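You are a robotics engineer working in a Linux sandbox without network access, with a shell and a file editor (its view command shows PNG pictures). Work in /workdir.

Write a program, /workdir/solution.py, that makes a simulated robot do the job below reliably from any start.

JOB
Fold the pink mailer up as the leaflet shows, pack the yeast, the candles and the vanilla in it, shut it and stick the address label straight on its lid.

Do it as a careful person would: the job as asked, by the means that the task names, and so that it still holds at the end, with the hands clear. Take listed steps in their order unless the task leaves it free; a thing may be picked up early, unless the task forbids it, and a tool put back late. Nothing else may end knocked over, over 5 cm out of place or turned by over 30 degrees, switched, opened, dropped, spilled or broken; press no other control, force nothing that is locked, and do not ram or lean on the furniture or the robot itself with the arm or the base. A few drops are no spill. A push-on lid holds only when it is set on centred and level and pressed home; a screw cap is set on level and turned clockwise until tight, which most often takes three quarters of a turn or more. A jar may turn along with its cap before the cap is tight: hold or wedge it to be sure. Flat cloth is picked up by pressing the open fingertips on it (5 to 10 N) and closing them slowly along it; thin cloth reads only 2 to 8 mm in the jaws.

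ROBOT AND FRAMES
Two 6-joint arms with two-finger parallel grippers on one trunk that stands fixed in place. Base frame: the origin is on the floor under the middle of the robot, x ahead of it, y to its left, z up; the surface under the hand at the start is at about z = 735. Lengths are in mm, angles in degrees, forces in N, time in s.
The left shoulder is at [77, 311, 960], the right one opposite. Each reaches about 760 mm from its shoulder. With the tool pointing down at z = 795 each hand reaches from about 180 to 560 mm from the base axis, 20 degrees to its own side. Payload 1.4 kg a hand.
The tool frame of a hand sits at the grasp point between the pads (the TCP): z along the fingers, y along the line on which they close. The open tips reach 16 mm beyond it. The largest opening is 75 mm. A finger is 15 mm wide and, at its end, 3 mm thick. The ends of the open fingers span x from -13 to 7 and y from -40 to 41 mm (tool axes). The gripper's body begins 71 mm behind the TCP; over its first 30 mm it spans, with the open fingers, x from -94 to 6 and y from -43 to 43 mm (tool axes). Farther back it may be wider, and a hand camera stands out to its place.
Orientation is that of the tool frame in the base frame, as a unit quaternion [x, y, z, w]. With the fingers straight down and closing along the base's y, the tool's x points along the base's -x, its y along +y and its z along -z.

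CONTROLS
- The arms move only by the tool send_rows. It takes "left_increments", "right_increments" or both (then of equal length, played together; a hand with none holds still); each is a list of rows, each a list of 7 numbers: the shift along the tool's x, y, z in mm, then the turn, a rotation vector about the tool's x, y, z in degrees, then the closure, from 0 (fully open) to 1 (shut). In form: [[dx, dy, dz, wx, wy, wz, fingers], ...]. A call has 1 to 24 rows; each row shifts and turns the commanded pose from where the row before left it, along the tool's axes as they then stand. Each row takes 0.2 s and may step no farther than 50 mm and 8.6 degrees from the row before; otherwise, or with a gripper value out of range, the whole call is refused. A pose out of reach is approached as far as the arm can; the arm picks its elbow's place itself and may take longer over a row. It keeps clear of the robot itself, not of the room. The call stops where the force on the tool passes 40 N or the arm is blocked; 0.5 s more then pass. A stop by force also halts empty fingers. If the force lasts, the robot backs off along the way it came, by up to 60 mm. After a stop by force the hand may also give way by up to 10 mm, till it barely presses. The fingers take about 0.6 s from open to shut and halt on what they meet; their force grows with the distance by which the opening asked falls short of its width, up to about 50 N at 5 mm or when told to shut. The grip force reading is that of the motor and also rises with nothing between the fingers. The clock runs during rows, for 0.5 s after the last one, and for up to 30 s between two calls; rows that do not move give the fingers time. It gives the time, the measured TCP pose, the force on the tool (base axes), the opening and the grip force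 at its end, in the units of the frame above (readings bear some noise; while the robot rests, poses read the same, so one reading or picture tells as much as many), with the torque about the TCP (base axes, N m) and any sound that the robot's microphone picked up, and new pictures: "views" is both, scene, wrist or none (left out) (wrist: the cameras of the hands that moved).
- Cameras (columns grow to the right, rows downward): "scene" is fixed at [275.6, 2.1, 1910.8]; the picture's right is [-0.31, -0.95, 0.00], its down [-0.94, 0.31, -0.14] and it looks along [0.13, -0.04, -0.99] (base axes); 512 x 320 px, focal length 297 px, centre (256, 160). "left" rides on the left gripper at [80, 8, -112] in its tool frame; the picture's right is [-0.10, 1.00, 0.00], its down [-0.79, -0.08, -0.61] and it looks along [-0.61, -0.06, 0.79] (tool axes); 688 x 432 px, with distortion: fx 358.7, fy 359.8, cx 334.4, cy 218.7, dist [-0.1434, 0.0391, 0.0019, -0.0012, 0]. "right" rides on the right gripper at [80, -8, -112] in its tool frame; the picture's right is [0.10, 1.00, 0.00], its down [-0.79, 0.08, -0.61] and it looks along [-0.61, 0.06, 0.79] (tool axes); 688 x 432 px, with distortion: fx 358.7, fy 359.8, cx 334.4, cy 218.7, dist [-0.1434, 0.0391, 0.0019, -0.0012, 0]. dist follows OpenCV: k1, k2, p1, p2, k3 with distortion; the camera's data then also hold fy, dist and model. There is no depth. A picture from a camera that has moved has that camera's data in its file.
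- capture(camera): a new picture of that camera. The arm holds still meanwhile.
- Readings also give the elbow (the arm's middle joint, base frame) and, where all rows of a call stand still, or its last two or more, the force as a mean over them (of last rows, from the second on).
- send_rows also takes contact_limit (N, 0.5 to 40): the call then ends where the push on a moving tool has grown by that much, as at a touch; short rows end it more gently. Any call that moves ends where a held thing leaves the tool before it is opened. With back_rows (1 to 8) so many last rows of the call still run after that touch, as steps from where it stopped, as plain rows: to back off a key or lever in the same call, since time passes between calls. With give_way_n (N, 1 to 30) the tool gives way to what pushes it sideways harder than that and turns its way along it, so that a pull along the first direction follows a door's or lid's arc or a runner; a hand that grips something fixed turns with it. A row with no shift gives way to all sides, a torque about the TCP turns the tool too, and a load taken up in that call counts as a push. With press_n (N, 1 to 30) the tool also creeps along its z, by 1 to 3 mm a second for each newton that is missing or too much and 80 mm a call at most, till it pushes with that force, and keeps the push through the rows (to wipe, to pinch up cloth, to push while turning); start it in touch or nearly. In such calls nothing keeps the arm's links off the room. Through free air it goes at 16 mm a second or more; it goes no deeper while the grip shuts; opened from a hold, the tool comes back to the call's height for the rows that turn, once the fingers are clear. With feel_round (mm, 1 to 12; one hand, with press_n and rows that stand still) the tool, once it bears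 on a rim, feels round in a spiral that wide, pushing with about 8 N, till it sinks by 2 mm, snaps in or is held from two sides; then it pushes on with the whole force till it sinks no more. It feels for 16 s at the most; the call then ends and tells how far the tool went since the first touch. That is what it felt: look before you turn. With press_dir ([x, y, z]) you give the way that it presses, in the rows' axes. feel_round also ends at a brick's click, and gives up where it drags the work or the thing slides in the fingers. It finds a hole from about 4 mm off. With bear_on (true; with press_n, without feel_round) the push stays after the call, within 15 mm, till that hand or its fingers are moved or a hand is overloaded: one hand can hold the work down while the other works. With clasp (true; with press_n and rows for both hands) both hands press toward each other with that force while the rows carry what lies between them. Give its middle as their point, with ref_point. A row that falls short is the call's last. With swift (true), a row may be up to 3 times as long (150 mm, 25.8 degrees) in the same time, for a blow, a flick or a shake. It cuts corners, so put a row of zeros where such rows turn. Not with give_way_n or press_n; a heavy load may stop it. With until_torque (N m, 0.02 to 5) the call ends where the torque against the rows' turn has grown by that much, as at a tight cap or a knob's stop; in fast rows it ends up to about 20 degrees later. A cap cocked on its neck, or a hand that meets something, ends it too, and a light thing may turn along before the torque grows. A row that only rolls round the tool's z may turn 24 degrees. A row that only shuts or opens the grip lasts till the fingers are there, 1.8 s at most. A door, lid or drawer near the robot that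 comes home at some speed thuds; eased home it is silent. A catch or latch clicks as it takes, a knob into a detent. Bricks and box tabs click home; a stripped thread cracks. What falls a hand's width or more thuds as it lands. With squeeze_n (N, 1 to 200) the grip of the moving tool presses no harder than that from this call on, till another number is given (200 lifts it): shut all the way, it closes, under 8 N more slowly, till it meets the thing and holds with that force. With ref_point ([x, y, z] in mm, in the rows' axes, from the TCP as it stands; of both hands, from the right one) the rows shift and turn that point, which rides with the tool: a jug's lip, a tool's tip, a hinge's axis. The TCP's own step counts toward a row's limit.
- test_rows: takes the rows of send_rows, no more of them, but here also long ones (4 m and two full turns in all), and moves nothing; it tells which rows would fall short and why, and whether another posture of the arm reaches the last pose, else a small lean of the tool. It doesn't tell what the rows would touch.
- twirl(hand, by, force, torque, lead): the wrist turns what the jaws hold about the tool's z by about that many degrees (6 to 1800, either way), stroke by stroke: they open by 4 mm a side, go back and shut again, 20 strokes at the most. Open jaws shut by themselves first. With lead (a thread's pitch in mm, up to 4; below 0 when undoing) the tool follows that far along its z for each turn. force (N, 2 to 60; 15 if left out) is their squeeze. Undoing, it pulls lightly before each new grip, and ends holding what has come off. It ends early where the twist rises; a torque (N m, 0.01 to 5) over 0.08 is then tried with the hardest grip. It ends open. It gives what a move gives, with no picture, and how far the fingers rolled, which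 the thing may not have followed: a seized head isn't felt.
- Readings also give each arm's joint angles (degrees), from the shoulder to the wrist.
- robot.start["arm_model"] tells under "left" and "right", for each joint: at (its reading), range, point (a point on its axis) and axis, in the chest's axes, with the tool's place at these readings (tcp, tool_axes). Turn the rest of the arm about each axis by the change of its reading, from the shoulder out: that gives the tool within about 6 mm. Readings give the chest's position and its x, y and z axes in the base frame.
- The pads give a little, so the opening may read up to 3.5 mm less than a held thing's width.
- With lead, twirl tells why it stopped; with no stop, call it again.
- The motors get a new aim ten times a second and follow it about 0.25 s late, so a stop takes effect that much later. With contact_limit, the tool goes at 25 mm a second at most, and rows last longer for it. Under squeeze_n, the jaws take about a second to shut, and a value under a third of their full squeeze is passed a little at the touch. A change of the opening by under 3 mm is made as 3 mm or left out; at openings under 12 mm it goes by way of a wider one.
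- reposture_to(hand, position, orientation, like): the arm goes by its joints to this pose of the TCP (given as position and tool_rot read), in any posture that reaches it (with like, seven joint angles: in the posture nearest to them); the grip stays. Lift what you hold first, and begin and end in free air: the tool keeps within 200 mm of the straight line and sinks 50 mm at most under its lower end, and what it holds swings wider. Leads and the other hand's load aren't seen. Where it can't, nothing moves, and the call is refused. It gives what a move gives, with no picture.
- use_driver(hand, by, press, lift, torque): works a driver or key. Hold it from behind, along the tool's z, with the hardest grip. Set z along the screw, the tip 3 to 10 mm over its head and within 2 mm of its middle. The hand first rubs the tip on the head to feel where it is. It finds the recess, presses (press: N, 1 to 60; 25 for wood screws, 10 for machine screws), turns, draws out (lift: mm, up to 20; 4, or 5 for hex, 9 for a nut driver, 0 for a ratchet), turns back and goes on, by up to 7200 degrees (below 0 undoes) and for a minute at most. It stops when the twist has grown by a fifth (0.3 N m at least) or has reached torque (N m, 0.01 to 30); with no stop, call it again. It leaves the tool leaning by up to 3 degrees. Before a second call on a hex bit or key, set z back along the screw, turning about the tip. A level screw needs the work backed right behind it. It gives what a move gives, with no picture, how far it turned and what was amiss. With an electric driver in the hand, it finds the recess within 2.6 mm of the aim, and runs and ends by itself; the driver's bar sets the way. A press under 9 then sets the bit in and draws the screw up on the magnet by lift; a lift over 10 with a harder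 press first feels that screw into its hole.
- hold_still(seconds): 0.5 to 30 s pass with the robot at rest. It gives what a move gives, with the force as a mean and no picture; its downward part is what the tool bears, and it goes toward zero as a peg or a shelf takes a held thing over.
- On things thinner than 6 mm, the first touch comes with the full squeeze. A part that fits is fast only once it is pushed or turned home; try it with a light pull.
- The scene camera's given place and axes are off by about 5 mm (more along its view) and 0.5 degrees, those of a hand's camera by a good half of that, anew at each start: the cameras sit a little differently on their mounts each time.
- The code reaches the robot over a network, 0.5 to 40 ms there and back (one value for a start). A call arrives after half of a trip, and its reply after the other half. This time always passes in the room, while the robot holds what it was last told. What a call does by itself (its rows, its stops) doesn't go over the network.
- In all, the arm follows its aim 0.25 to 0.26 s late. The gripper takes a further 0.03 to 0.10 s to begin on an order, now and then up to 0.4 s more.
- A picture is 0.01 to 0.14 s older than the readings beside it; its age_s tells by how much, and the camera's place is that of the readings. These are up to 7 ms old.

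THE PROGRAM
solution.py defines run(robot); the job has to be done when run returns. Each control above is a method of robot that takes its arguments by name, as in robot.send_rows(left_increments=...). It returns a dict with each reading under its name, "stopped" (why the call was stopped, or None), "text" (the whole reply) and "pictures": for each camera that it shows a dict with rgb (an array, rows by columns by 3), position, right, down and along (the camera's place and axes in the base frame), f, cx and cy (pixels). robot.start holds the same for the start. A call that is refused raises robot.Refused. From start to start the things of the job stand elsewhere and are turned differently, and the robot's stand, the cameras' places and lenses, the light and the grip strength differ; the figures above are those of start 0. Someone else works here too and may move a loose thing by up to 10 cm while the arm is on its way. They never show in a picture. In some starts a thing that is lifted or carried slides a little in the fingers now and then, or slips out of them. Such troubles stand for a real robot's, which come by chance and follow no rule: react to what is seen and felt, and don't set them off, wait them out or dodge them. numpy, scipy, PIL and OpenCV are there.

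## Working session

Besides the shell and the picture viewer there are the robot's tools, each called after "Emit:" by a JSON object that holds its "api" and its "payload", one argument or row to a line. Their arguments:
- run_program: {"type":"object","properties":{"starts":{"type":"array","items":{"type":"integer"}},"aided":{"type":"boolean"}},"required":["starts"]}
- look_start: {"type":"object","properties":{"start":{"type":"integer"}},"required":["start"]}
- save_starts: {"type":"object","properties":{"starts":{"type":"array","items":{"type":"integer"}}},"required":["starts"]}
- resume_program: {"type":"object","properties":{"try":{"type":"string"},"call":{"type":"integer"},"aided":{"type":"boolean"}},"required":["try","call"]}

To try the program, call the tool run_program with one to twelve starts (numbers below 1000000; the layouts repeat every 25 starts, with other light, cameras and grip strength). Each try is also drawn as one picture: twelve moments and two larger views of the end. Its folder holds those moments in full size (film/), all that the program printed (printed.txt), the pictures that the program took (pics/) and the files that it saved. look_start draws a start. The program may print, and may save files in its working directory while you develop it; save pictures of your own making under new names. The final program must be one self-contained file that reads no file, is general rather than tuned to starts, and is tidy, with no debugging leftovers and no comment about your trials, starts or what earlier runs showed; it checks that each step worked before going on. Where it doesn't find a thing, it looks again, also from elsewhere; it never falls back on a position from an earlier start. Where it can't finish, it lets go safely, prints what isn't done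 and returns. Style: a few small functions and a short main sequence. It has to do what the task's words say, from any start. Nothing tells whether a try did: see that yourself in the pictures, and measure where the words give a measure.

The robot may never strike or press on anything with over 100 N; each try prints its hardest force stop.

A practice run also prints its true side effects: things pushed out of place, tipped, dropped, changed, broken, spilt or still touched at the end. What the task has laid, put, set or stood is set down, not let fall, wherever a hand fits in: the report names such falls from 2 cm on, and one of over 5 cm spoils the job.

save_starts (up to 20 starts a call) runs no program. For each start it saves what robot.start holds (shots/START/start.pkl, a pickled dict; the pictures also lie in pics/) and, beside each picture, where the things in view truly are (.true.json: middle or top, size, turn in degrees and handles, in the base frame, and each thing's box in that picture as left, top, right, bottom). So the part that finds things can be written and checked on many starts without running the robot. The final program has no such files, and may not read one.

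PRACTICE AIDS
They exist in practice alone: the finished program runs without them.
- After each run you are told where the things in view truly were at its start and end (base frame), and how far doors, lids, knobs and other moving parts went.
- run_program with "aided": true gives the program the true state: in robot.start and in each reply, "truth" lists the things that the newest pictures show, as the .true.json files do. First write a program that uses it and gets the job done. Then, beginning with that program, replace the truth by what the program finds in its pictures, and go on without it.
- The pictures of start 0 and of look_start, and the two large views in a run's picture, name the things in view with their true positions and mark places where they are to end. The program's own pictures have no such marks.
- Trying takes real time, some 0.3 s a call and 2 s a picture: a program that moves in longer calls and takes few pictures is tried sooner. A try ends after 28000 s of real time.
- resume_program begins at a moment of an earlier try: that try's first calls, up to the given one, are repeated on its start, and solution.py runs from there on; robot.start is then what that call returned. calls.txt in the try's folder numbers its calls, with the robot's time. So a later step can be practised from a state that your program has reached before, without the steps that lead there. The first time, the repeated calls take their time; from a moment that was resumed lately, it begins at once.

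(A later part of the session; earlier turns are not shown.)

```bash
cd /workdir; cat mk.sh; wc -l src/*.py dev/dt.py dev/dry2.py; cat src/a_core.py
```

```text
#!/bin/sh
# mk.sh "devrun arguments" [extra dev file]
cat src/a_core.py src/b_blank.py src/c_see.py src/c2_look.py src/d_fold.py src/d2_set.py src/e_pack.py src/f_lid.py src/g_label.py src/h_main.py dev/dt.py $2 > solution.py
printf '\n\ndef run(robot):\n    devrun(robot,%s)\n' "$1" >> solution.py
  319 src/a_core.py
   42 src/b_blank.py
  105 src/c2_look.py
  198 src/c_see.py
  128 src/d2_set.py
  202 src/d_fold.py
  134 src/e_pack.py
  111 src/f_lid.py
   74 src/g_label.py
  155 src/h_main.py
  112 dev/dt.py
   66 dev/dry2.py
 1646 total
import math
import re
from collections import namedtuple

import cv2
import numpy as np
from scipy.ndimage import map_coordinates
from scipy.spatial.distance import cdist
from scipy.spatial.transform import Rotation

TABLE = 735.0
CARD = 3.0
X, Y, Z = np.eye(3)
JOINTS = [0, 1, 3, 4, 5, 6]
TIP = np.array([2.0, 0.0, 16.0])  # between the fingertips, from the TCP

# Where the fingertips are, the tool's axes, and the force that the tips exert.
Pose = namedtuple("Pose", "p R f", defaults=[np.zeros(3)])


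class Failed(Exception):
    """A step that could not be done."""


def vec(*v):
    return np.array(v, float)


def norm(v):
    return float(np.linalg.norm(v))


def unit(v):
    return np.asarray(v, float) / norm(v)


def rot(v):
    return cv2.Rodrigues(np.asarray(v, float))[0]


def rotvec(R):
    return Rotation.from_matrix(R).as_rotvec()


def turn(axis, degrees):
    return rot(unit(axis) * math.radians(degrees))


def wrap(angle, full=360):
    return (angle + full / 2) % full - full / 2


def frame(z, x):
    """Tool axes with the fingers along z and the camera's side toward x."""
    z = unit(z)
    x = unit(np.asarray(x, float) - z * np.dot(z, x))
    return np.stack([x, np.cross(z, x), z], 1)


DOWN = frame(-Z, -X)


def between(a, b, step, swing, least=1):
    """Poses from a (left out) to b, at most step mm and swing degrees apart."""
    w = rotvec(b.R @ a.R.T)
    n = math.ceil(max(least, norm(b.p - a.p) / step, math.degrees(norm(w)) / swing, norm(b.f - a.f) / 2.5))
    return [Pose(a.p + (b.p - a.p) * s, rot(w * s) @ a.R, a.f + (b.f - a.f) * s) for s in np.arange(1, n + 1) / n]


class Arm:
    """One arm: its kinematics, its calibration and what it was last told."""

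    SAG = vec(0, 0.08, 0.0, 0.7, 0.7, 1.5)  # unread give, degrees per N m of weight
    GIVE = np.degrees(1e-3 / vec(80, 80, 80, 10, 10, 10))  # the motors' give, degrees per N mm
    HOME = vec(20, 20, 100, 40, 80, 0)
    BAND = vec(0.26, 0.82, 0.55, 0.58, 0.52, 0.42)  # by how much friction holds each joint back

    def __init__(self, name, start):
        model, chest = start["arm_model"][name], vec(*start["chest position"])
        self.name, self.side = name, 1 if name == "left" else -1
        self.q0 = vec(*model["at"])[JOINTS]
        self.limits = np.array(model["range"])[JOINTS]
        self.points = np.array(model["point"])[JOINTS] + chest
        self.axes = [unit(model["axis"][j]) for j in JOINTS]
        self.tool = Rotation.from_matrix(np.array(model["tool_axes"]).T).as_matrix()
        self.tip = vec(*model["tcp"]) + chest + self.tool @ TIP
        self.cal = np.zeros(15)  # joint offsets, base shift, camera shift, camera turn
        self.grip = 0.0
        self.point = np.zeros(3)  # the point of the hand that poses refer to, from TIP
        self.read(start)
        self.rebase()
        picture = start["pictures"][name]
        p, R, _ = self.reading
        axes = np.stack([picture[k] for k in ("right", "down", "along")], 1)
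        self.mount = R.T @ (picture["position"] - p), R.T @ axes

    def read(self, reply):
        key = self.name + "_"
        self.q = vec(*reply[key + "joint angles"])[JOINTS]
        R = Rotation.from_quat(reply[key + "tool_rot"]).as_matrix()
        self.reading = Pose(vec(*reply[key + "position"]) + R @ TIP, R)
        self.force = vec(*reply[key + "wrist_force"])
        self.width = reply[key + "gripper_width"]

    def use(self, point=(0, 0, 0)):
        """Let poses and pushes refer to this point of the hand."""
        self.point = vec(*point)

    def rebase(self):
        """After a stop the command restarts from where the hand is."""
        self.sent, self.q_aim, self.push = self.tcp(self.q), self.q, np.zeros(3)
        self.bias, self.lag = np.zeros(6), np.zeros(6)

    def sync(self):
        """Take the present place as the aim; right only where the hand bears just its planned push."""
        self.bias += self.q_aim - self.q
        self.q_aim = self.q

    def chain(self, q):
        R, t, points, axes = np.eye(3), np.zeros(3), [], []
        for axis, point, angle in zip(self.axes, self.points, np.radians(q - self.q0)):
            points.append(R @ point + t)
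            axes.append(R @ axis)
            R = R @ rot(axis * angle)
            t = points[-1] - R @ point
        return R @ self.tip + t, R @ self.tool, np.array(points), np.array(axes)

    def sag(self, q, push=np.zeros(3)):
        """How far the links give, unread, under their weight and the tips' push."""
        p, R, points, axes = self.chain(q)
        centres = np.vstack([(points[1:4] + points[2:5]) / 2, points[5], p + R @ vec(-37, 0, -111)])
        moments = np.cumsum((centres * vec(1.2, 0.9, 0.4, 0.35, 0.7)[:, None])[::-1], 0)[::-1]
        levers = moments - points[1:] * vec(3.55, 2.35, 1.45, 1.05, 0.7)[:, None]
        weight = 9.81 * vec(0, *(axes[1:, 1] * levers[:, 0] - axes[1:, 0] * levers[:, 1]))
        return self.SAG * 1e-3 * (weight - np.cross(axes, p + R @ self.point - points) @ push)

    def true_pose(self, q, cal=None, sag=None):
        cal = self.cal if cal is None else cal
        p, R = self.chain(q + cal[:6] + (self.sag(q, self.push) if sag is None else sag))[:2]
        return Pose(p + cal[6:9], R)

    @property
    def pose(self):
        p, R, _ = self.true_pose(self.q)
        return Pose(p + R @ self.point + self.reading.p - self.chain(self.q)[0], R)

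    @property
    def aim(self):
        p, R, _ = self.true_pose(self.q_aim)
        return Pose(p + R @ self.point, R, self.push)

    def solve(self, pose, q):
        """Joint readings that truly put the tool at pose, and by how much they miss it."""
        for i in range(40):
            if i < 3 or i % 4 == 0:
                offset = self.cal[:6] + self.sag(q, pose.f)
            p, R, points, axes = self.chain(q + offset)
            miss = np.r_[pose.p - pose.R @ self.point - self.cal[6:9] - p, 200 * rotvec(pose.R @ R.T)]
            if norm(miss) < 0.1:
                break
            J = np.hstack([np.cross(axes, p - points), 200 * axes]).T
            step = np.degrees(np.linalg.solve(J.T @ J + 10 * np.eye(6), J.T @ miss))
            q = np.clip(q + step * min(1, 25 / abs(step).max()), self.limits[:, 0] + 3, self.limits[:, 1] - 3)
        return q, norm(miss)

    def posture(self, pose):
        return self.solve(pose, self.HOME * vec(self.side, 1, 1, 1, 1, 1))

    def reaches(self, pose):
        """Whether the arm gets there with some room in its joints, and with camera and wrist clear of the trunk."""
        q, miss = self.posture(pose)
        p, R = self.chain(q)[:2]
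        nearest = min((p + R @ spot)[0] - size for spot, size in (((0, 0, 0), 45), ((82, 0, -132), 20), ((-46, 0, -245), 35)))
        return miss < 1 and nearest > 165 and (abs(q - self.limits.T) > 7).all()

    def command(self, pose):
        """What to tell the arm so that it truly reaches pose, with friction and the push made up for."""
        q, miss = self.solve(pose, self.q_aim)
        if miss > 3:
            raise Failed(f"the {self.name} hand does not reach {pose.p.round()}")
        self.lag = np.clip(self.lag + (q - self.q_aim) / 0.08, -1, 1)
        self.q_aim, self.push = q, pose.f
        p, R, points, axes = self.chain(q)
        give = self.GIVE * (np.cross(axes, p + R @ self.point - points) @ pose.f)
        q = q + self.bias + self.BAND * self.lag + give
        return self.tcp(np.clip(q, self.limits[:, 0] + 0.5, self.limits[:, 1] - 0.5))

    def tcp(self, q):
        p, R = self.chain(q)[:2]
        return Pose(p - R @ TIP, R)

    def row(self, target):
        """The row that takes the command on to target."""
        (p, R, _), self.sent = self.sent, target
        return [*np.r_[R.T @ (target.p - p), np.degrees(rotvec(R.T @ target.R))].round(5).tolist(), self.grip]


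class Bot:
    """Both arms, moved in true base coordinates."""

    def __init__(self, robot):
        self.robot, self.last, self.clicks = robot, robot.start, 0
        self.left, self.right = self.arms = Arm("left", robot.start), Arm("right", robot.start)

    def note(self, reply):
        self.last = reply
        self.clicks += sum(line.count("click") for line in reply["text"].split("\n") if line.startswith("heard"))
        for arm in self.arms:
            arm.read(reply)

    def send(self, targets, **options):
        """Send lists of commands, one for each arm and all of one length. A grip that merely shifts does not end it."""
        count = len(next(iter(targets.values())))
        done = 0
        for _ in range(count + 5):
            rows, index = {arm.name + "_increments": [] for arm in targets}, []
            for i in range(done, count):
                n = max(len(between(arm.sent, steps[i], 49, 8.5)) for arm, steps in targets.items())
                if len(index) + n > 24:
                    break
                index += [i] * n
                for arm, steps in targets.items():
                    rows[arm.name + "_increments"] += map(arm.row, between(arm.sent, steps[i], 49, 8.5, n))
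            self.note(self.robot.send_rows(**rows, **options))
            stop, done = self.last["stopped"], index[-1] + 1
            if stop or "out of reach" in self.last["text"]:
                if "held thing left" not in (stop or ""):
                    break
                done = index[int(re.search(r"row (\d+)", stop)[1]) - 1]
                targets = {arm: targets.get(arm, [arm.sent] * count) for arm in self.arms}
                for arm in self.arms:
                    arm.sent = arm.tcp(arm.q)
            if done == count:
                return
        for arm in self.arms if stop else targets:
            arm.rebase()
        raise Failed(stop or "a pose was out of reach")

    def play(self, paths, **options):
        self.send({arm: [arm.command(pose) for pose in poses] for arm, poses in paths.items()}, **options)

    def path(self, arm, poses, step):
        out, at = [], arm.aim
        for pose in poses:
            out += between(at, pose, step, min(6.0, step))
            at = pose
        return out

    def go(self, arm, *poses, step=35, grip=None, **options):
        if grip is not None:
            arm.grip = grip
        return self.play({arm: self.path(arm, poses, step)}, **options)

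    def travel(self, arm, pose, grip=None):
        """Take a raised hand to pose by turning its joints evenly, never dipping on the way."""
        q, miss = arm.posture(pose)
        if miss > 3:
            raise Failed(f"the {arm.name} hand does not reach {pose.p.round()}")
        start, poses = arm.aim, []
        arm.bias *= 0
        n = math.ceil(max(0.1, abs(q - arm.q_aim).max() / 6, norm(pose.p - start.p) / 38))
        for s in np.arange(1, n + 1) / n:
            joints = arm.q_aim + (q - arm.q_aim) * s
            p, R, _ = arm.true_pose(joints)
            p = p + R @ arm.point
            raised = Pose(vec(p[0], p[1], max(p[2], start.p[2] + (pose.p[2] - start.p[2]) * s)), R)
            poses.append(raised if arm.solve(raised, joints)[1] < 1 else Pose(p, R))
        if grip is not None:
            arm.grip = grip
        return self.play({arm: poses})

    def land(self, arm, pose, back=12 * Z):
        """Bring a free hand exactly to pose, coming from pose + back."""
        for _ in range(3):
            self.go(arm, Pose(pose.p + back, pose.R), pose)
            miss = norm(arm.pose.p - pose.p)
            if (arm.pose.p - pose.p) @ unit(back) > 7:
                raise Failed(f"the {arm.name} hand came down on something")
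            arm.sync()
            if miss < 1.5:
                break

    def follow(self, arm, *poses, step=8):
        """Go through poses one by one, making up for the load met on the way."""
        for pose in poses:
            self.go(arm, pose, step=step)
            arm.sync()

    def jaws(self, arm, opening, rows=3, **options):
        arm.grip = 1 - opening / 75
        self.send({arm: [arm.sent] * rows}, **options)

    def wait(self, seconds):
        self.note(self.robot.hold_still(seconds=seconds))


def hand(camera, ahead=0, outward=0):
    """Tool axes: fingers down with the camera at that bearing, then the wrist leant so many degrees toward x and y."""
    return rot(np.radians([-outward, ahead, 0])) @ frame(-Z, turn(Z, camera) @ X)


class Place:
    """A frame on the table; with side -1 its y is mirrored, so that one recipe serves both sides."""

    def __init__(self, x, y, heading, side=1):
        self.origin, self.heading, self.side = vec(x, y, TABLE), heading, side
        self.axes = turn(Z, heading) * vec(1, side, 1)

    def toward(self, arm):
        return Place(*self.origin[:2], self.heading, arm.side)

    def world(self, p):
        return self.origin + np.asarray(p, float) @ self.axes.T

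    def local(self, p):
        return (p - self.origin) @ self.axes

    def __call__(self, p, R, f=(0, 0, 0)):
        return Pose(self.world(p), self.axes @ R * vec(1, self.side, 1), self.axes @ f)
```

```bash
cd /workdir; cat src/b_blank.py src/c_see.py src/c2_look.py
```

```text
def mirrored(points):
    return points + [(x, -y) for x, y in points[::-1]]


def panel_table():
    """For each panel of the flat blank: its parent, a point of its crease, the way out from there and its outline."""
    panels = {
        "base": (None, (0, 0), (1, 0), mirrored([(-61.5, 98), (61.5, 98)])),
        "front": ("base", (-61.5, 0), (-1, 0), mirrored([(-130.5, 95), (-61.5, 95)])),
        "back": ("base", (61.5, 0), (1, 0), mirrored([(61.5, 95), (130.5, 95)])),
        "lid": ("back", (130.5, 0), (1, 0), mirrored([(130.5, 87.5), (248, 87.5)])),
        "flap": ("lid", (248, 0), (1, 0), mirrored([(248, 82.3), (290, 82.3), (304, 76.5), (310.5, 62)])),
    }
    ear = [(65, 95), (65, 152.5), (112, 152.5), (126, 127), (128, 95)]
    wing = [(130.5, 87.5), (138, 108.5), (147, 120), (156, 129), (183, 146.5), (221, 146.5), (241.5, 87.5)]
    for side in (1, -1):
        for name, parent, outline in (
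            ("front ear", "front", [(-x, y) for x, y in ear[::-1]]),
            ("back ear", "back", ear),
            ("wing", "lid", wing),
            ("outer", "base", [(-63, 98), (-63, 167), (63, 167), (63, 98)]),
            ("top", ("outer", side), [(-58.5, 167), (-58.5, 174), (58.5, 174), (58.5, 167)]),
            ("inner", ("top", side), [(-58.5, 174), (-55.5, 241), (55.5, 241), (58.5, 174)]),
        ):
            panels[name, side] = parent, (0, side * outline[0][1]), (0, side), [(x, side * y) for x, y in outline][::side]
    return panels


PANELS = panel_table()
FLAT = np.vstack([np.linspace((*a, 0), (*b, 0), 8) for *_, outline in PANELS.values() for a, b in zip(outline, outline[1:] + outline[:1])])


def lift(folds, name):
    """The turn and shift that take a panel from where it lay flat to where these fold angles put it."""
    parent, hinge, out, _ = PANELS[name]
    if parent is None:
        return np.eye(3), np.zeros(3)
    R, t = lift(folds, parent)
    hinge, fold = vec(*hinge, CARD / 2), turn((out[1], -out[0], 0), folds.get(name, 0))
    return R @ fold, R @ (hinge - fold @ hinge) + t


def corners(xs, ys, zs):
    return np.array([(x, y, z) for x in xs for y in ys for z in zs], float)


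def hulls(arm):
    """Point clouds whose convex hulls cover an arm: its fingers, palm, camera, wrist and two long links."""
    p, R, _ = arm.pose
    gap = arm.width / 2
    hand_parts = [corners((-100, 8), (-49, 49), (-68, -100)), corners((-80, -8), (-36, 36), (-100, -260)), corners((0, 100), (-26, 26), (-112, -152))]
    for side in (1, -1):
        finger = np.vstack([corners((-11, 8), (gap - 4, gap + 7), (4,)), corners((-100, 8), (gap - 4, gap + 32), (-68,))])
        hand_parts.append(finger * vec(1, side, 1))
    joints, cube = arm.chain(arm.q + arm.cal[:6])[2] + arm.cal[6:9], corners(*[(-48, 48)] * 3)
    links = [np.vstack([a + cube, b + cube]) for a, b in zip(joints[1:5], joints[2:6])]
    return [p + (part - arm.point) @ R.T for part in hand_parts] + links


class View:
    """An undistorted picture: how much each pixel looks like each colour, and which pixels the arms leave free."""

    def __init__(self, picture, arms, carrier=None):
        self.lens = np.array([[picture["f"], 0, picture["cx"]], [0, picture.get("fy", picture["f"]), picture["cy"]], [0, 0, 1]])
        rgb = cv2.undistort(np.asarray(picture["rgb"], np.float32), self.lens, vec(*picture.get("dist", [0] * 5)))
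        r, g, b = cv2.split(cv2.GaussianBlur(rgb, (0, 0), 0.7))
        self.light = total = r + g + b + 60
        rosy, warm = (r + b - 2 * g) / total, (r - b) / total
        self.tints = {
            "pink": np.minimum(rosy - 0.045, 0.26 - warm) / 0.06,
            "yellow": (warm - 0.165) / 0.1,
            "blue": (-0.012 - warm) / 0.05,
            "green": np.minimum(-0.075 - rosy, 0.24 - warm) / 0.07,
            "white": (total / cv2.dilate(total, np.ones((81, 81))) - 0.66) / 0.25,
        }
        self.position, self.axes = picture["position"], np.stack([picture[k] for k in ("right", "down", "along")], 1)
        self.carrier = carrier
        if carrier:
            self.q, self.sag = carrier.q, carrier.sag(carrier.q, carrier.push)
            self.rest = carrier.reading.p - carrier.chain(carrier.q)[0]
            self.mount(carrier.cal)
        parts = [part for arm in arms for part in hulls(arm) if ((part - self.position) @ self.axes[:, 2]).min() > 20]
        self.free = 1 - fill(total.shape, self.outlines(parts))

    def mount(self, cal):
        """Put a hand's camera where this calibration of its arm has it."""
        p, R, _ = self.carrier.true_pose(self.q, cal, self.sag)
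        self.position = p + self.rest + R @ (self.carrier.mount[0] + cal[9:12])
        self.axes = R @ rot(np.radians(cal[12:15])) @ self.carrier.mount[1]

    def project(self, points):
        pixels = (points - self.position) @ self.axes
        return pixels[:, :2] / np.maximum(pixels[:, 2:], 20) * self.lens.diagonal()[:2] + self.lens[:2, 2]

    def outlines(self, faces):
        return [self.project(face) for face in faces]

    def evidence(self, colour):
        return np.clip(self.tints[colour], -1, 1) * self.free

    def from_above(self, image, corner, step, size):
        """The image laid on the level plane through corner, with x along its rows; also the map from pixels to it."""
        H = self.lens @ self.axes.T @ np.stack([step * X, step * Y, corner - self.position], 1)
        return cv2.warpPerspective(image, H, (size, size), flags=cv2.INTER_LINEAR | cv2.WARP_INVERSE_MAP), np.linalg.inv(H)

    def edges(self, outlines, colour, reach):
        """Find the colour's edge near points of a silhouette: their weights on its corners, normals, edge pixels and count."""
        points, blends, normals, first = np.vstack(outlines), [], [], 0
        for outline in outlines:
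            for i, j in zip(range(len(outline)), np.roll(range(len(outline)), -1)):
                (du, dv), length = outline[j] - outline[i], norm(outline[j] - outline[i])
                shares = np.arange(3, min(length, 2000) - 2, 3) / max(length, 1)
                blend = np.zeros((len(shares), len(points)))
                blend[:, first + i], blend[:, first + j] = 1 - shares, shares
                normal = vec(dv, -du) / max(length, 1)
                blends.append(blend)
                normals += [normal * np.sign(normal @ (outline[i] - outline.mean(0)))] * len(shares)
            first += len(outline)
        blends, normals = np.vstack(blends), np.reshape(normals, (-1, 2))

        def profile(image, offsets):
            u, v = ((blends @ points)[:, None] + normals[:, None] * offsets[:, None]).T
            return map_coordinates(image, [v, u], order=1).T

        covered = profile(fill(self.free.shape, outlines), vec(2, 4)).max(1) > 0.1
        shown = ~covered & (profile(self.free, vec(-3, 0, 3)).min(1) > 0.9)
        blends, normals, offsets = blends[shown], normals[shown], np.arange(-reach - 3, reach + 3.1)
        tint, free = (np.lib.stride_tricks.sliding_window_view(profile(m, offsets), 7, 1) for m in (self.tints[colour], self.free))
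        inner, outer = tint[..., :2].mean(2), tint[..., 5:].mean(2)
        drop = (tint[..., 2] - tint[..., 4]) * (inner > 0) * (outer < 0) * (free.min(2) > 0.9)
        best = np.arange(len(drop)), (drop * np.exp(-(offsets[3:-3] / reach) ** 2)).argmax(1)
        seen = drop[best] > 0.25
        filled = np.clip((tint[best] - outer[best][:, None]) / np.maximum(inner - outer, 0.1)[best][:, None], 0, 1)
        offset = offsets[best[1]] + filled.sum(1) - 0.5
        return blends[seen], normals[seen], (blends @ points + normals * offset[:, None])[seen], len(seen)


def fill(shape, outlines):
    mask = np.zeros(shape, np.float32)
    for outline in outlines:
        cv2.fillConvexPoly(mask, cv2.convexHull(np.int32(np.clip(outline, -5e3, 5e3) * 16)), 1, shift=4)
    return mask


class Block:
    """A cuboid of one colour. Its state is x, y and the heading of its length."""

    def __init__(self, colour, length, width, bottom, top):
        self.colour, self.length, self.width, self.top, self.state = colour, length, width, top, np.zeros(3)
        points = corners((-length / 2, length / 2), (-width / 2, width / 2), (bottom, top))
        self.faces = points[np.array([(1, 3, 7, 5), (0, 1, 3, 2), (4, 5, 7, 6), (0, 1, 5, 4), (2, 3, 7, 6)])]

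    @property
    def place(self):
        return Place(*self.state[:3])

    def outlines(self, view, state):
        return view.outlines(Place(*state).world(self.faces))

    def footprint(self, state):
        shares = np.linspace(-0.5, 0.5, 7)
        return Place(*state).world(corners(shares * self.length, shares * self.width, (0,)))


class Mailer(Block):
    """The mailer. Its state goes on with the angle of each fold."""

    FOLDS = list(PANELS)[1:]

    def __init__(self):
        self.colour, self.top, self.state = "pink", CARD, np.zeros(3 + len(self.FOLDS))

    def __getitem__(self, name):
        return self.state[3 + self.FOLDS.index(name)]

    def __setitem__(self, name, angle):
        self.state[3 + self.FOLDS.index(name)] = angle

    def footprint(self, state):
        return Place(*state[:3]).world(FLAT)

    def outlines(self, view, state):
        place, folds, faces = Place(*state[:3]), dict(zip(self.FOLDS, state[3:])), []
        for name, panel in PANELS.items():
            R, t = lift(folds, name)
            shown = CARD * ((place.local(view.position) - t) @ R[:, 2] > 0)
            faces.append(place.world(np.array(panel[3]) @ R.T[:2] + shown * R[:, 2] + t))
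        return view.outlines(faces)


def search(view, thing, near, reach, headings, step=3.0):
    """Slide a thing's silhouette over the picture and put it where it matches best; gives that match, up to 1."""
    half = round((reach + 330) / step)
    corner = vec(*near, TABLE + thing.top) - half * step * (X + Y)
    evidence, to_plane = view.from_above(view.evidence(thing.colour), corner, step, 2 * half)
    best, span = -1, round(reach / step)
    for heading in headings:
        state = np.r_[near, heading, thing.state[3:]]
        body = fill(evidence.shape, [cv2.perspectiveTransform(o[None], to_plane)[0] for o in thing.outlines(view, state)])
        rim = cv2.dilate(body, cv2.getStructuringElement(cv2.MORPH_ELLIPSE, (9, 9))) - body
        u, v, w, h = cv2.boundingRect(np.uint8(body + rim))
        pattern = (body / body.sum() - rim / rim.sum())[v:v + h, u:u + w] / 2
        scores = cv2.matchTemplate(np.pad(evidence, span)[v:v + h + 2 * span, u:u + w + 2 * span], pattern, cv2.TM_CCORR)
        _, score, _, at = cv2.minMaxLoc(scores)
        if score > best:
            best, found = score, np.r_[near + (vec(*at) - span) * step, state[2:]]
    thing.state = found
    return best


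def fit(scene, colour, start, spread, reaches, noise=1.0, extra=lambda x: []):
    """Adjust numbers, each expected within its spread, till the outlines that scene gives for them lie on the colour's edges.

    Also gives the share of those outlines that do so in the end.
    """
    x, free = start.copy(), np.nonzero(spread)[0]
    for reach in reaches:
        edges = [view.edges(outlines, colour, reach) for view, outlines in scene(x)]

        def misses(x):
            gaps = [((blends @ np.vstack(outlines) - found) * normals).sum(1) for (_, outlines), (blends, normals, found, _) in zip(scene(x), edges)]
            return np.r_[np.concatenate(gaps) / noise, extra(x), (x - start)[free] / spread[free]]

        now, count = misses(x), sum(len(edge[0]) for edge in edges)
        J = np.stack([misses(x + 0.01 * e) - now for e in np.eye(len(x))[free]], 1) / 0.01
        step, weights = np.zeros(len(free)), np.ones(len(now))
        for _ in range(8):
            gaps = (now + J @ step)[:count] * noise
            weights[:count] = 1 / (1 + (gaps / max(0.7, reach / 5)) ** 2)
            step = -np.linalg.solve(J.T @ (J * weights[:, None]), J.T @ (now * weights))
        x[free] += step
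    return x, (abs(gaps) < 2).sum() / max(30, sum(edge[3] for edge in edges))


def refine(thing, views, spread=(10, 10, 5), reaches=(10, 5, 3, 3)):
    """Fit a thing's silhouette to these views; gives the share of it that agrees with them."""
    thing.state, share = fit(lambda x: [(view, thing.outlines(view, x)) for view in views], thing.colour, thing.state, vec(*spread), reaches)
    return share


SIGHT = unit((-0.37, 0, 0.93))  # a hand camera's line of sight just over the fingertips, in tool axes
FINGERTIPS = np.array([(4, 38.5, 0), (4, -38.5, 0)])  # the corners of the open tips that it sees, from TIP
POSTURES = [(180, -15, 0), (180, -29, 15), (180, -10, 45), (220, -25, 40), (255, 0, 40), (135, -20, 30),
            (90, 0, 35), (105, -10, 45), (90, -20, 20), (90, -40, 0), (90, 0, 5)]


def see(bot, arm=None):
    """A new view from the scene camera, or from this arm's."""
    name = arm.name if arm else "scene"
    return View(bot.robot.capture(camera=name)["pictures"][name], bot.arms, arm)


def see_from(bot, arm, target, R, distances):
    """A view of target from the first of these distances at which the open hand can take the axes R."""
    arm.use()
    for distance in distances:
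        pose = Pose(target - R @ (arm.mount[0] + distance * SIGHT), R)
        if pose.p[2] > target[2] + 60 and arm.reaches(pose):
            bot.travel(arm, pose, grip=0)
            bot.wait(0.5)
            return see(bot, arm)


def fingertip(view, point):
    """The pixel at which a dark fingertip ends, looked for near where this point should show."""
    u, v = np.int32(view.project(point[None])[0])
    window = cv2.resize(view.light[v - 22:v + 26, u - 24:u + 24], None, fx=4, fy=4, interpolation=cv2.INTER_CUBIC)
    dark, bright = np.percentile(window, 3), np.median(window[:40])
    parts = cv2.connectedComponents(np.uint8(window < (dark + bright) / 2))[1]
    if bright < dark + 120 or not parts[-1].any():
        return np.full(2, np.nan)
    rows, columns = np.nonzero(parts == np.bincount(parts[-1][parts[-1] > 0]).argmax())
    top = np.sort(rows)[min(12, len(rows) - 1)]
    return (vec(columns[rows < top + 12].mean(), top) + 0.5) / 4 - 0.5 + (u - 24, v - 22)


def adjust(arm, views, box):
    """Fit the arm's calibration to its views of the mailer and of its own fingertips; gives how well they then agree."""

    def tips(view, cal):
        p, R, _ = arm.true_pose(view.q, cal, view.sag)
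        return p + view.rest + FINGERTIPS @ R.T

    def scene(cal):
        for view in views:
            view.mount(cal)
        return [(view, box.outlines(view, box.state)) for view in views]

    def tips_off(cal):
        return np.nan_to_num(views[0].project(tips(views[0], cal)) - seen).ravel() / 0.7

    seen = np.ma.median(np.ma.masked_invalid([[fingertip(view, tip) for tip in tips(view, arm.cal)] for view in views]), 0).filled(np.nan)
    spread = np.repeat((3, 3, 15, 2.5, 0.3), 3)
    cal, share = fit(scene, "pink", np.zeros(15), spread, (60, 45, 30, 20, 12, 8, 8), 11, tips_off)
    if share > 0.6:
        arm.cal = cal
    return share


def calibrate(bot, box):
    """Learn where each hand truly is by looking at the flat blank with it from several sides."""
    for arm in bot.arms:
        for _ in range(3):
            before, side = box.state.copy(), Place(0, 0, 0, arm.side)
            target = np.maximum(box.place.world(50 * X), (430, -np.inf, 0))
            views = [see_from(bot, arm, target, side(Z, hand(*posture)).R, (290, 260, 330)) for posture in POSTURES]
            views = [view for view in views if view]
            withdraw(bot, arm)
            look(bot, box)
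            if len(views) > 2 and norm(box.state - before) < 2 and adjust(arm, views, box) > 0.6:
                break
        else:
            raise Failed(f"the {arm.name} hand's camera did not show the blank where expected")


def rise(bot, arm, height=170):
    """Take the load off a hand and lift it straight up."""
    p, R, _ = arm.aim
    arm.bias *= 0
    bot.go(arm, Pose(p + 6 * Z, R), Pose(vec(p[0], p[1], max(p[2] + 10, TABLE + height)), R))


def withdraw(bot, arm):
    """Take a raised hand out of the scene camera's sight of the table."""
    arm.use()
    bot.travel(arm, Pose(vec(200, arm.side * 490, TABLE + 240), DOWN), grip=0)


def lookout(bot, arm, box):
    """A view of the whole mailer from this hand's side."""
    side = box.place.toward(arm)
    return see_from(bot, arm, side.world((-10, 0, 30)), side(Z, hand(105, -10, 35)).R, (430, 390, 350))


def look(bot, box, *arms, **changed):
    """Find the mailer and its folds anew, with the scene camera and from the lookouts of these arms."""
    views = [view for view in [lookout(bot, arm, box) for arm in arms] if view] + [see(bot)]
    spread = [10, 10, 5] + [6 * (abs(angle) > 3) for angle in box.state[3:]]
    if refine(box, views, spread) < 0.6:
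        search(views[-1], box, box.state[:2], 130, box.state[2] + np.arange(-48, 49, 4))
        if refine(box, views, spread) < 0.5:
            raise Failed("the mailer is not to be seen as it should be")
    return box.place
```

```bash
cd /workdir; cat src/d_fold.py src/d2_set.py
```

```text
def hold(bot, arm, box, spot, R, force=20, height=130):
    """Press something to the table with closed fingers."""
    arm.use()
    side, at = box.toward(arm), vec(*spot)
    bot.travel(arm, side(at + height * Z, R), grip=1)
    bot.go(arm, side(at + 15 * Z, R))
    bot.go(arm, side(at, R), side(at, R, -force * Z), step=5)


def crease(bot, arm, box, hinge, out, length, R, angle, squeeze):
    """Break a flat panel's crease: one finger presses by the hinge, the other grips the free edge, and the hand rolls."""
    side, out = box.toward(arm), vec(*out, 0)
    axis, press = np.cross(out, Z), -23 * Z
    inner = -arm.side * np.sign(R[:, 1] @ out)
    opening = min(75, length + 6)
    pivot, level = vec(*hinge, CARD) + out * (length - opening), turn(axis, -2.5) @ R
    arm.use(Y * inner * (opening / 2 + 3))
    bot.travel(arm, side(pivot + 100 * Z, level), grip=1 - opening / 75)
    bot.land(arm, side(pivot + 8 * Z, level))
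    bot.go(arm, side(pivot, level), side(pivot, level, press), step=4)
    bot.jaws(arm, length - 9, rows=5, squeeze_n=10)
    show(bot, arm, side, 'pinched')
    arm.use(Y * inner * (arm.width / 2 + 4.5))
    pivot[:2] = side.local(arm.aim.p)[:2]
    bot.go(arm, side(pivot, turn(axis, 2) @ R, press), step=3)
    rolled = turn(axis, angle) @ R
    bot.go(arm, side(pivot, rolled, press), step=4, squeeze_n=squeeze)
    bot.wait(2)
    show(bot, arm, side, 'rolled')
    held = arm.width > length - 8
    rolled = turn(axis, 0.7 * (angle - 14)) @ R
    bot.go(arm, side(pivot, rolled, press), side(pivot + 3 * Z, rolled), step=5)
    bot.go(arm, side(pivot + 3 * Z - 25 * rolled[:, 2], rolled), step=8, grip=1 - min(75, length + 5) / 75, squeeze_n=200)
    bot.go(arm, side(pivot + 110 * Z, R))
    arm.use()
    return held


# How a fingertip pushes each panel round. A row gives, for one angle of the fold: the tip's place on the flat
# blank and its distance behind the panel, the hand's bearing and leans, the push, and the jaws' opening.
STROKES = {
    "back": [(10, 262, 60, 26, 180, -33, 46, 0.3, 0), (45, 258, 60, 24, 180, -30, 48, 1.2, 0),
             (70, 272, 60, 16, 180, -20, 48, 1.3, 0), (90, 270, 60, 7, 180, -12, 50, 1.3, 0), (140, 270, 60, 4, 180, 0, 50, 1.4, 0)],
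    "front": [(12, -128, 60, 12, 90, -20, 25, 0, 0), (22, -126, 60, 15, 90, -20, 25, 0.5, 0), (45, -119, 60, 12, 90, -20, 25, 3.5, 0),
              (70, -111, 60, 7, 90, -21, 25, 4, 0), (90, -110, 60, 3.5, 90, -22, 25, 4.5, 0), (132, -110, 60, 3, 90, -14, 25, 5, 0), (150, -112, 60, 3, 90, -8, 22, 11, 0)],
    "back ear": [(-15, 90, 140, 8, 195, -10, 48, 0, 0), (20, 90, 139, 4, 200, -10, 48, 2, 0),
                 (90, 90, 137, 4, 220, -25, 42, 2, 0), (150, 90, 139, 2, 240, -38, 28, 2, 0), (160, 90, 140, 2, 244, -38, 25, 2, 0)],
    "side": [(14, -10, 237, 12, 180, -20, 25, 0, 0), (22, -10, 234, 16, 180, -20, 25, 0.3, 0), (52, -10, 226, 10, 180, -21, 22, 1.2, 0),
             (82, -10, 224, 4, 180, -22, 15, 1.3, 0), (97, -10, 224, 4, 180, -29, 10, 1.3, 72), (128, -10, 224, 4, 180, -29, 14, 2, 72),
             (154, -10, 224, 3, 180, -29, 22, 3, 72), (167, -10, 224, 2, 180, -29, 24, 3, 62), (180, -10, 223, 1, 180, -29, 22, 3.5, 59),
             (213, -10, 222, 0, 180, -29, 10, 5, 50), (240, -10, 224, 0, 180, -29, 2, 4, 38), (255, -10, 224, 0, 180, -29, -2, 2, 27),
             (270, -10, 224, 0, 180, -29, -2, 0, 14)],
}


def stroke_pose(side, name, folds, angle):
    """The hand's pose and opening at one angle of a stroke."""
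    keys = np.array(STROKES[name])
    u, v, behind, bearing, ahead, outward, push, opening = (np.interp(angle, keys[:, 0], k) for k in keys.T[1:])
    if name == "back":
        R, t = lift({"back": angle, "lid": min(8, angle / 6)}, "flap")
    elif name == "side":
        outer = np.interp(angle, (22, 52, 128), (0, 17, 90))
        top = np.interp(angle, (22, 52, 213, 270), (0, 9, 13, 70))
        R, t = lift({("outer", 1): outer, ("top", 1): top, ("inner", 1): angle - outer - top}, ("inner", 1))
    else:
        panel = name if name in PANELS else (name, 1)
        R, t = lift({**folds, panel: angle}, panel)
    tool = hand(bearing, ahead, outward)
    tip = R @ vec(u, v, -behind) + t + tool[:, 1] * np.sign(tool[1, 1]) * opening / 2
    tip[2] = max(tip[2], 8)
    pull = np.interp(angle, (110, 140, 215, 250), (0, 2, 2, 0)) if name == "side" else 0
    return side(tip, tool, push * R[:, 2] - pull * Y), opening


def stroke(bot, arm, box, name, folds, start, top, away):
    """Come in from `away` and push a panel round from start to top degrees."""
    side = box.toward(arm)
    arm.use()
    p, R, _ = stroke_pose(side, name, folds, start)[0]
    near = p + side.axes @ away
    bot.travel(arm, Pose(vec(*near[:2], max(near[2] + 10, TABLE + 130)), R), grip=1)
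    bot.go(arm, Pose(near + 25 * Z, R))
    bot.go(arm, Pose(near, R), Pose(p, R), step=9)
    arm.sync()
    for angle in [*np.linspace(start, top, round((top - start) / 13) + 1)[1:], top, top]:
        pose, opening = stroke_pose(side, name, folds, angle)
        for _ in range(3):
            bot.go(arm, pose, step=12, grip=1 - opening / 75, squeeze_n=10)
            lag = (pose.p - arm.pose.p) @ pose.f / max(0.1, norm(pose.f))
            arm.sync()
            show(bot, arm, side, '%s %d' % (name, angle), pose)
            if lag < 4:
                break
        else:
            return False
    return True


def relax(bot, arm, box, name, folds, top, away):
    """Let a panel spring back gently and leave it."""
    side = box.toward(arm)
    angles = np.linspace(top, 0.7 * (top - 20) - 15, 7)[1:]
    poses = [stroke_pose(side, name, folds, angle)[0] for angle in angles]
    arm.bias *= 0
    bot.go(arm, *[Pose(p, R, f * share) for (p, R, f), share in zip(poses, (0.8, 0.6, 0.4, 0.2, 0, 0))], step=12)
    bot.go(arm, Pose(poses[-1].p + side.axes @ away, poses[-1].R))
    show(bot, arm, side, name + ' left')


def turn_ear(bot, arm, box):
    """Take a front ear by its top edge and turn it in well past square."""
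    side = box.toward(arm)

    def at(angle, above=0):
        R, t = lift({"front": 87, ("front ear", 1): angle}, ("front ear", 1))
        tool = lift({"front": 87, ("front ear", 1): max(angle, 30)}, ("front ear", 1))[0] @ turn(Z, 10) @ frame(X, -Y)
        return side(R @ vec(-114, 126, CARD / 2) + t + above * Z, tool)

    arm.use()
    bot.travel(arm, at(0, 90), grip=0.2)
    bot.land(arm, at(0), 35 * Z)
    bot.go(arm, at(30), at(30), at(30), step=6, grip=1, squeeze_n=20)
    show(bot, arm, side, 'gripped')
    bot.go(arm, *map(at, range(45, 157, 10)))
    bot.wait(4)
    show(bot, arm, side, 'turned')
    bot.go(arm, *map(at, (135, 115, 95)))
    bot.jaws(arm, 22, squeeze_n=200)
    bot.go(arm, at(95, 40), at(95, 100))
    show(bot, arm, side, 'ear left')


def anchor(bot, arm, box, back):
    """Pull the back wall upright by one of its ears, and hold the mailer down by it."""
    side = box.toward(arm)

    def at(wall, ear, above=0, press=0):
        R, t = lift({"back": wall, ("back ear", 1): ear}, ("back ear", 1))
        tool = hand(180, 48 - wall, 0)
        return side(R @ vec(98, 136, CARD / 2) + t - above * tool[:, 2], tool, -press * Z)

    arm.use()
    bot.travel(arm, at(back, 78, 110), grip=0.35)
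    bot.land(arm, at(back, 78), 35 * Z)
    bot.jaws(arm, 0, squeeze_n=40)
    show(bot, arm, side, 'gripped')
    bot.go(arm, at(90, 88, press=4), at(91, 88, press=14), step=4)
    show(bot, arm, side, 'anchored')


def seat(bot, arm, box):
    """Push the rolled-in wall flat with one finger and press on its top with the palm till the tabs click."""
    side, clicks = box.toward(arm), bot.clicks

    def at(height, out=0, press=0):
        return side((-42, 95.3, height), hand(180, -45, 0), (0, out, -press))

    bot.jaws(arm, 18, squeeze_n=200)
    arm.use((47, 0, -47))
    bot.go(arm, at(30, 3), step=5)
    tab(bot, arm, 'leant')
    bot.jaws(arm, 10.8)
    for out in (7, 8, 6, 9, 7):
        bot.go(arm, at(17, out - 1, 4), at(17, out, 12), at(17, out, 30), step=3)
        bot.wait(2)
        tab(bot, arm, 'pressed')
        bot.go(arm, at(17, 1, 30), step=3)
        bot.wait(1.5)
        tab(bot, arm, 'eased')
        if bot.clicks >= clicks + 2:
            break
    else:
        raise Failed("the side wall's tabs did not click")
    bot.go(arm, at(17, 0, 12), step=3)
    tab(bot, arm, 'seated')


def fold_side(bot, arm, box):
    """Raise a side wall, roll it in over the ears and lock it."""
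    if not stroke(bot, arm, box, "side", {}, 14, 240, 18 * Y):
        raise Failed("the side wall did not roll in")
    bot.go(arm, *[stroke_pose(box.toward(arm), "side", {}, 262)[0]] * 5, step=4, grip=1, squeeze_n=25)
    bot.jaws(arm, 0, squeeze_n=45)
    bot.wait(2)
    tab(bot, arm, 'pinched')
    seat(bot, arm, box)


def let_go(bot, arm, opening=30, back=70):
    """Unload a hand, open it and draw it back along its fingers, then up."""
    p, R, _ = arm.aim
    arm.bias *= 0
    bot.go(arm, Pose(arm.pose.p, R))
    bot.jaws(arm, opening, squeeze_n=200)
    bot.go(arm, Pose(arm.aim.p - back * R[:, 2], R), step=15)
    arm.use()
    rise(bot, arm)




class Table:
    """What lies on the table, and the place at which the mailer is folded."""

    def __init__(self):
        self.box = Mailer()
        self.cartons = {"yeast": Block("yellow", 75, 50, 0, 20), "candles": Block("blue", 85, 42, 0, 18), "vanilla": Block("green", 66, 46, 0, 18)}
        self.label, self.feeder = Block("white", 85, 60, 75, 75), Block(None, 118, 120, 0, 75)
        self.edge, self.station = 0.0, np.zeros(3)

    def gap(self, thing, state):
        """How near a thing in this state would come to the others."""
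        others = [other.footprint(other.state) for other in (self.box, self.feeder, *self.cartons.values()) if other is not thing]
        return cdist(thing.footprint(state), np.vstack(others)).min()


def front_edge(view):
    """The x at which the bright table top begins."""
    light, bare = (view.from_above(image, vec(100, -550, TABLE), 4, 240)[0][:, :80] for image in (view.light, view.free * (view.tints["pink"] < 0)))
    return 108 + 4 * ((light[:, 4:] - light[:, :-4]) * bare[:, 4:] * bare[:, :-4]).sum(0).argmax()


def spot(view, thing, near, reach, headings):
    """Whether a small thing shows within reach of near; if so its state is set."""
    before = thing.state
    if view and search(view, thing, near, reach, headings) + refine(thing, [view], reaches=(5, 3, 3)) > 1.05:
        return True
    thing.state = before
    return False


def find(bot, thing, arm, headings):
    """Look for a small thing on this arm's side of the table: with the scene camera, then with the hand's."""
    withdraw(bot, arm)
    if spot(see(bot), thing, vec(480, arm.side * 280), 360, headings):
        return
    for y in (400, 200, 560, 0):
        target = vec(470, arm.side * y, TABLE)
        if spot(see_from(bot, arm, target, hand(180, -15, 0), (400, 360)), thing, target[:2], 250, headings):
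            return
    raise Failed(f"nothing {thing.colour} is to be seen")


def survey(bot, table):
    """Find everything, and choose a place for the folding that is clear of the feeder."""
    for arm in bot.arms:
        withdraw(bot, arm)
    view = see(bot)
    table.edge = front_edge(view)
    search(view, table.box, vec(420, -50), 330, range(-180, 180, 6))
    look(bot, table.box)
    calibrate(bot, table.box)
    for carton in table.cartons.values():
        find(bot, carton, bot.left, range(-90, 90, 10))
    find(bot, table.label, bot.right, range(-70, 71, 10))
    table.feeder.state = np.r_[table.label.place.world(40 * X)[:2], table.label.state[2]]
    seen_off = np.mean([arm.cal[6:8] for arm in bot.arms], 0)
    table.station = vec(np.clip(372 + seen_off[0], table.edge + 72, table.edge + 160), np.clip(table.feeder.state[1] + 415, *(seen_off[1] + vec(-70, 25))), 0)


def route(table, goal):
    """States through which the flat blank gets to goal, keeping as clear as it can of other things and of the table's back."""
    start, shares = table.box.state[:3], np.linspace(0, 1, 13)[:, None]
    short = wrap(goal[2] - start[2])

    def cost(path):
        xs = np.array([table.box.footprint(state)[:, 0] for state in path])
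        gaps = np.c_[[table.gap(table.box, state) for state in path], table.edge + 495 - xs.max(1), xs.min(1) - 130, xs.mean(1) - table.edge]
        return (np.maximum(30 - gaps, 0) ** 2).sum() + 3 * abs(np.diff(path, axis=0)).sum()

    return min((start + shares * np.r_[goal[:2] - start[:2], swing] + np.sin(np.pi * shares) * bend
                for swing in (short, short - math.copysign(360, short)) for bend in corners((0, -50, 50), (0, -50, 50), (0,))), key=cost)


def slide(bot, arms, path):
    """Move hands that press on the mailer so that it goes along path, then ease their sideways push."""
    spots = {arm: Place(*path[0]).local(arm.pose.p) for arm in arms}
    ways = {arm: np.zeros(3) for arm in arms}
    for i in range(1, len(path) + 4):
        targets, state = {}, path[min(i, len(path) - 1)]
        for arm in arms:
            p, R, f = arm.aim
            to = np.r_[Place(*state).world(spots[arm])[:2], p[2]]
            if i < len(path):
                ways[arm] = (to - p) / max(8, norm(to - p))
            targets[arm] = Pose(to, R, f[2] * (Z - 0.35 * ways[arm]))
        if i >= len(path) and all(norm(targets[arm].p - arm.pose.p) < 3 for arm in arms):
            break
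        rows = max(len(between(arm.aim, targets[arm], 12, 6)) for arm in arms)
        bot.play({arm: between(arm.aim, targets[arm], 12, 6, rows) for arm in arms})
        for arm in arms:
            arm.sync()
        show(bot, arms[-1], Place(0, 0, 0), 'slide', targets[arms[-1]])
    for arm in arms:
        arm.bias *= 0
    bot.play({arm: [Pose(*arm.aim[:2], arm.push * Z)] * 2 for arm in arms})


def drag(bot, thing, spots, path, force):
    """Press on these spots of a thing, each with its own hand, and slide it along path."""
    for arm, spot in spots.items():
        arm.use()
        side, ends = Place(0, 0, 0, arm.side), [Place(*state).world(spot + up * Z) for state in path[[0, -1]] for up in (0, 55)]
        postures = [hand(*posture) for posture in ((150, -10, 15), (120, 0, 15), (110, -10, 35), (150, -35, 25), (110, -30, 40))]
        R = max(postures, key=lambda R: sum(arm.reaches(Pose(p, side(Z, R).R)) for p in ends))
        hold(bot, arm, side, side.local(ends[0]), R, force, height=55)
    slide(bot, list(spots), path)
    thing.state[:3] = path[-1]
    for arm in spots:
        rise(bot, arm, 70)
        withdraw(bot, arm)


def bring_to_station(bot, table):
    """Drag the flat blank with both hands till it lies square at the folding place."""
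    box = table.box
    for _ in range(9):
        look(bot, box)
        if norm(box.state[:2] - table.station[:2]) < 10 and abs(wrap(box.state[2])) < 2.5:
            return
        path = route(table, table.station)
        path = path[abs(path[:, 2] - path[0, 2]) < 52]
        span = norm(path[-1, :2] - path[0, :2]) + 2 * abs(path[-1, 2] - path[0, 2])
        path = path[np.unique(np.linspace(0, len(path) - 1, int(span / 30) + 2).round().astype(int))]
        across = turn(Z, -(path[0, 2] + path[-1, 2]) / 2) @ Y * 108
        drag(bot, box, {arm: arm.side * across + CARD * Z for arm in bot.arms}, path, 10)
    raise Failed("the blank could not be brought to the folding place")
```

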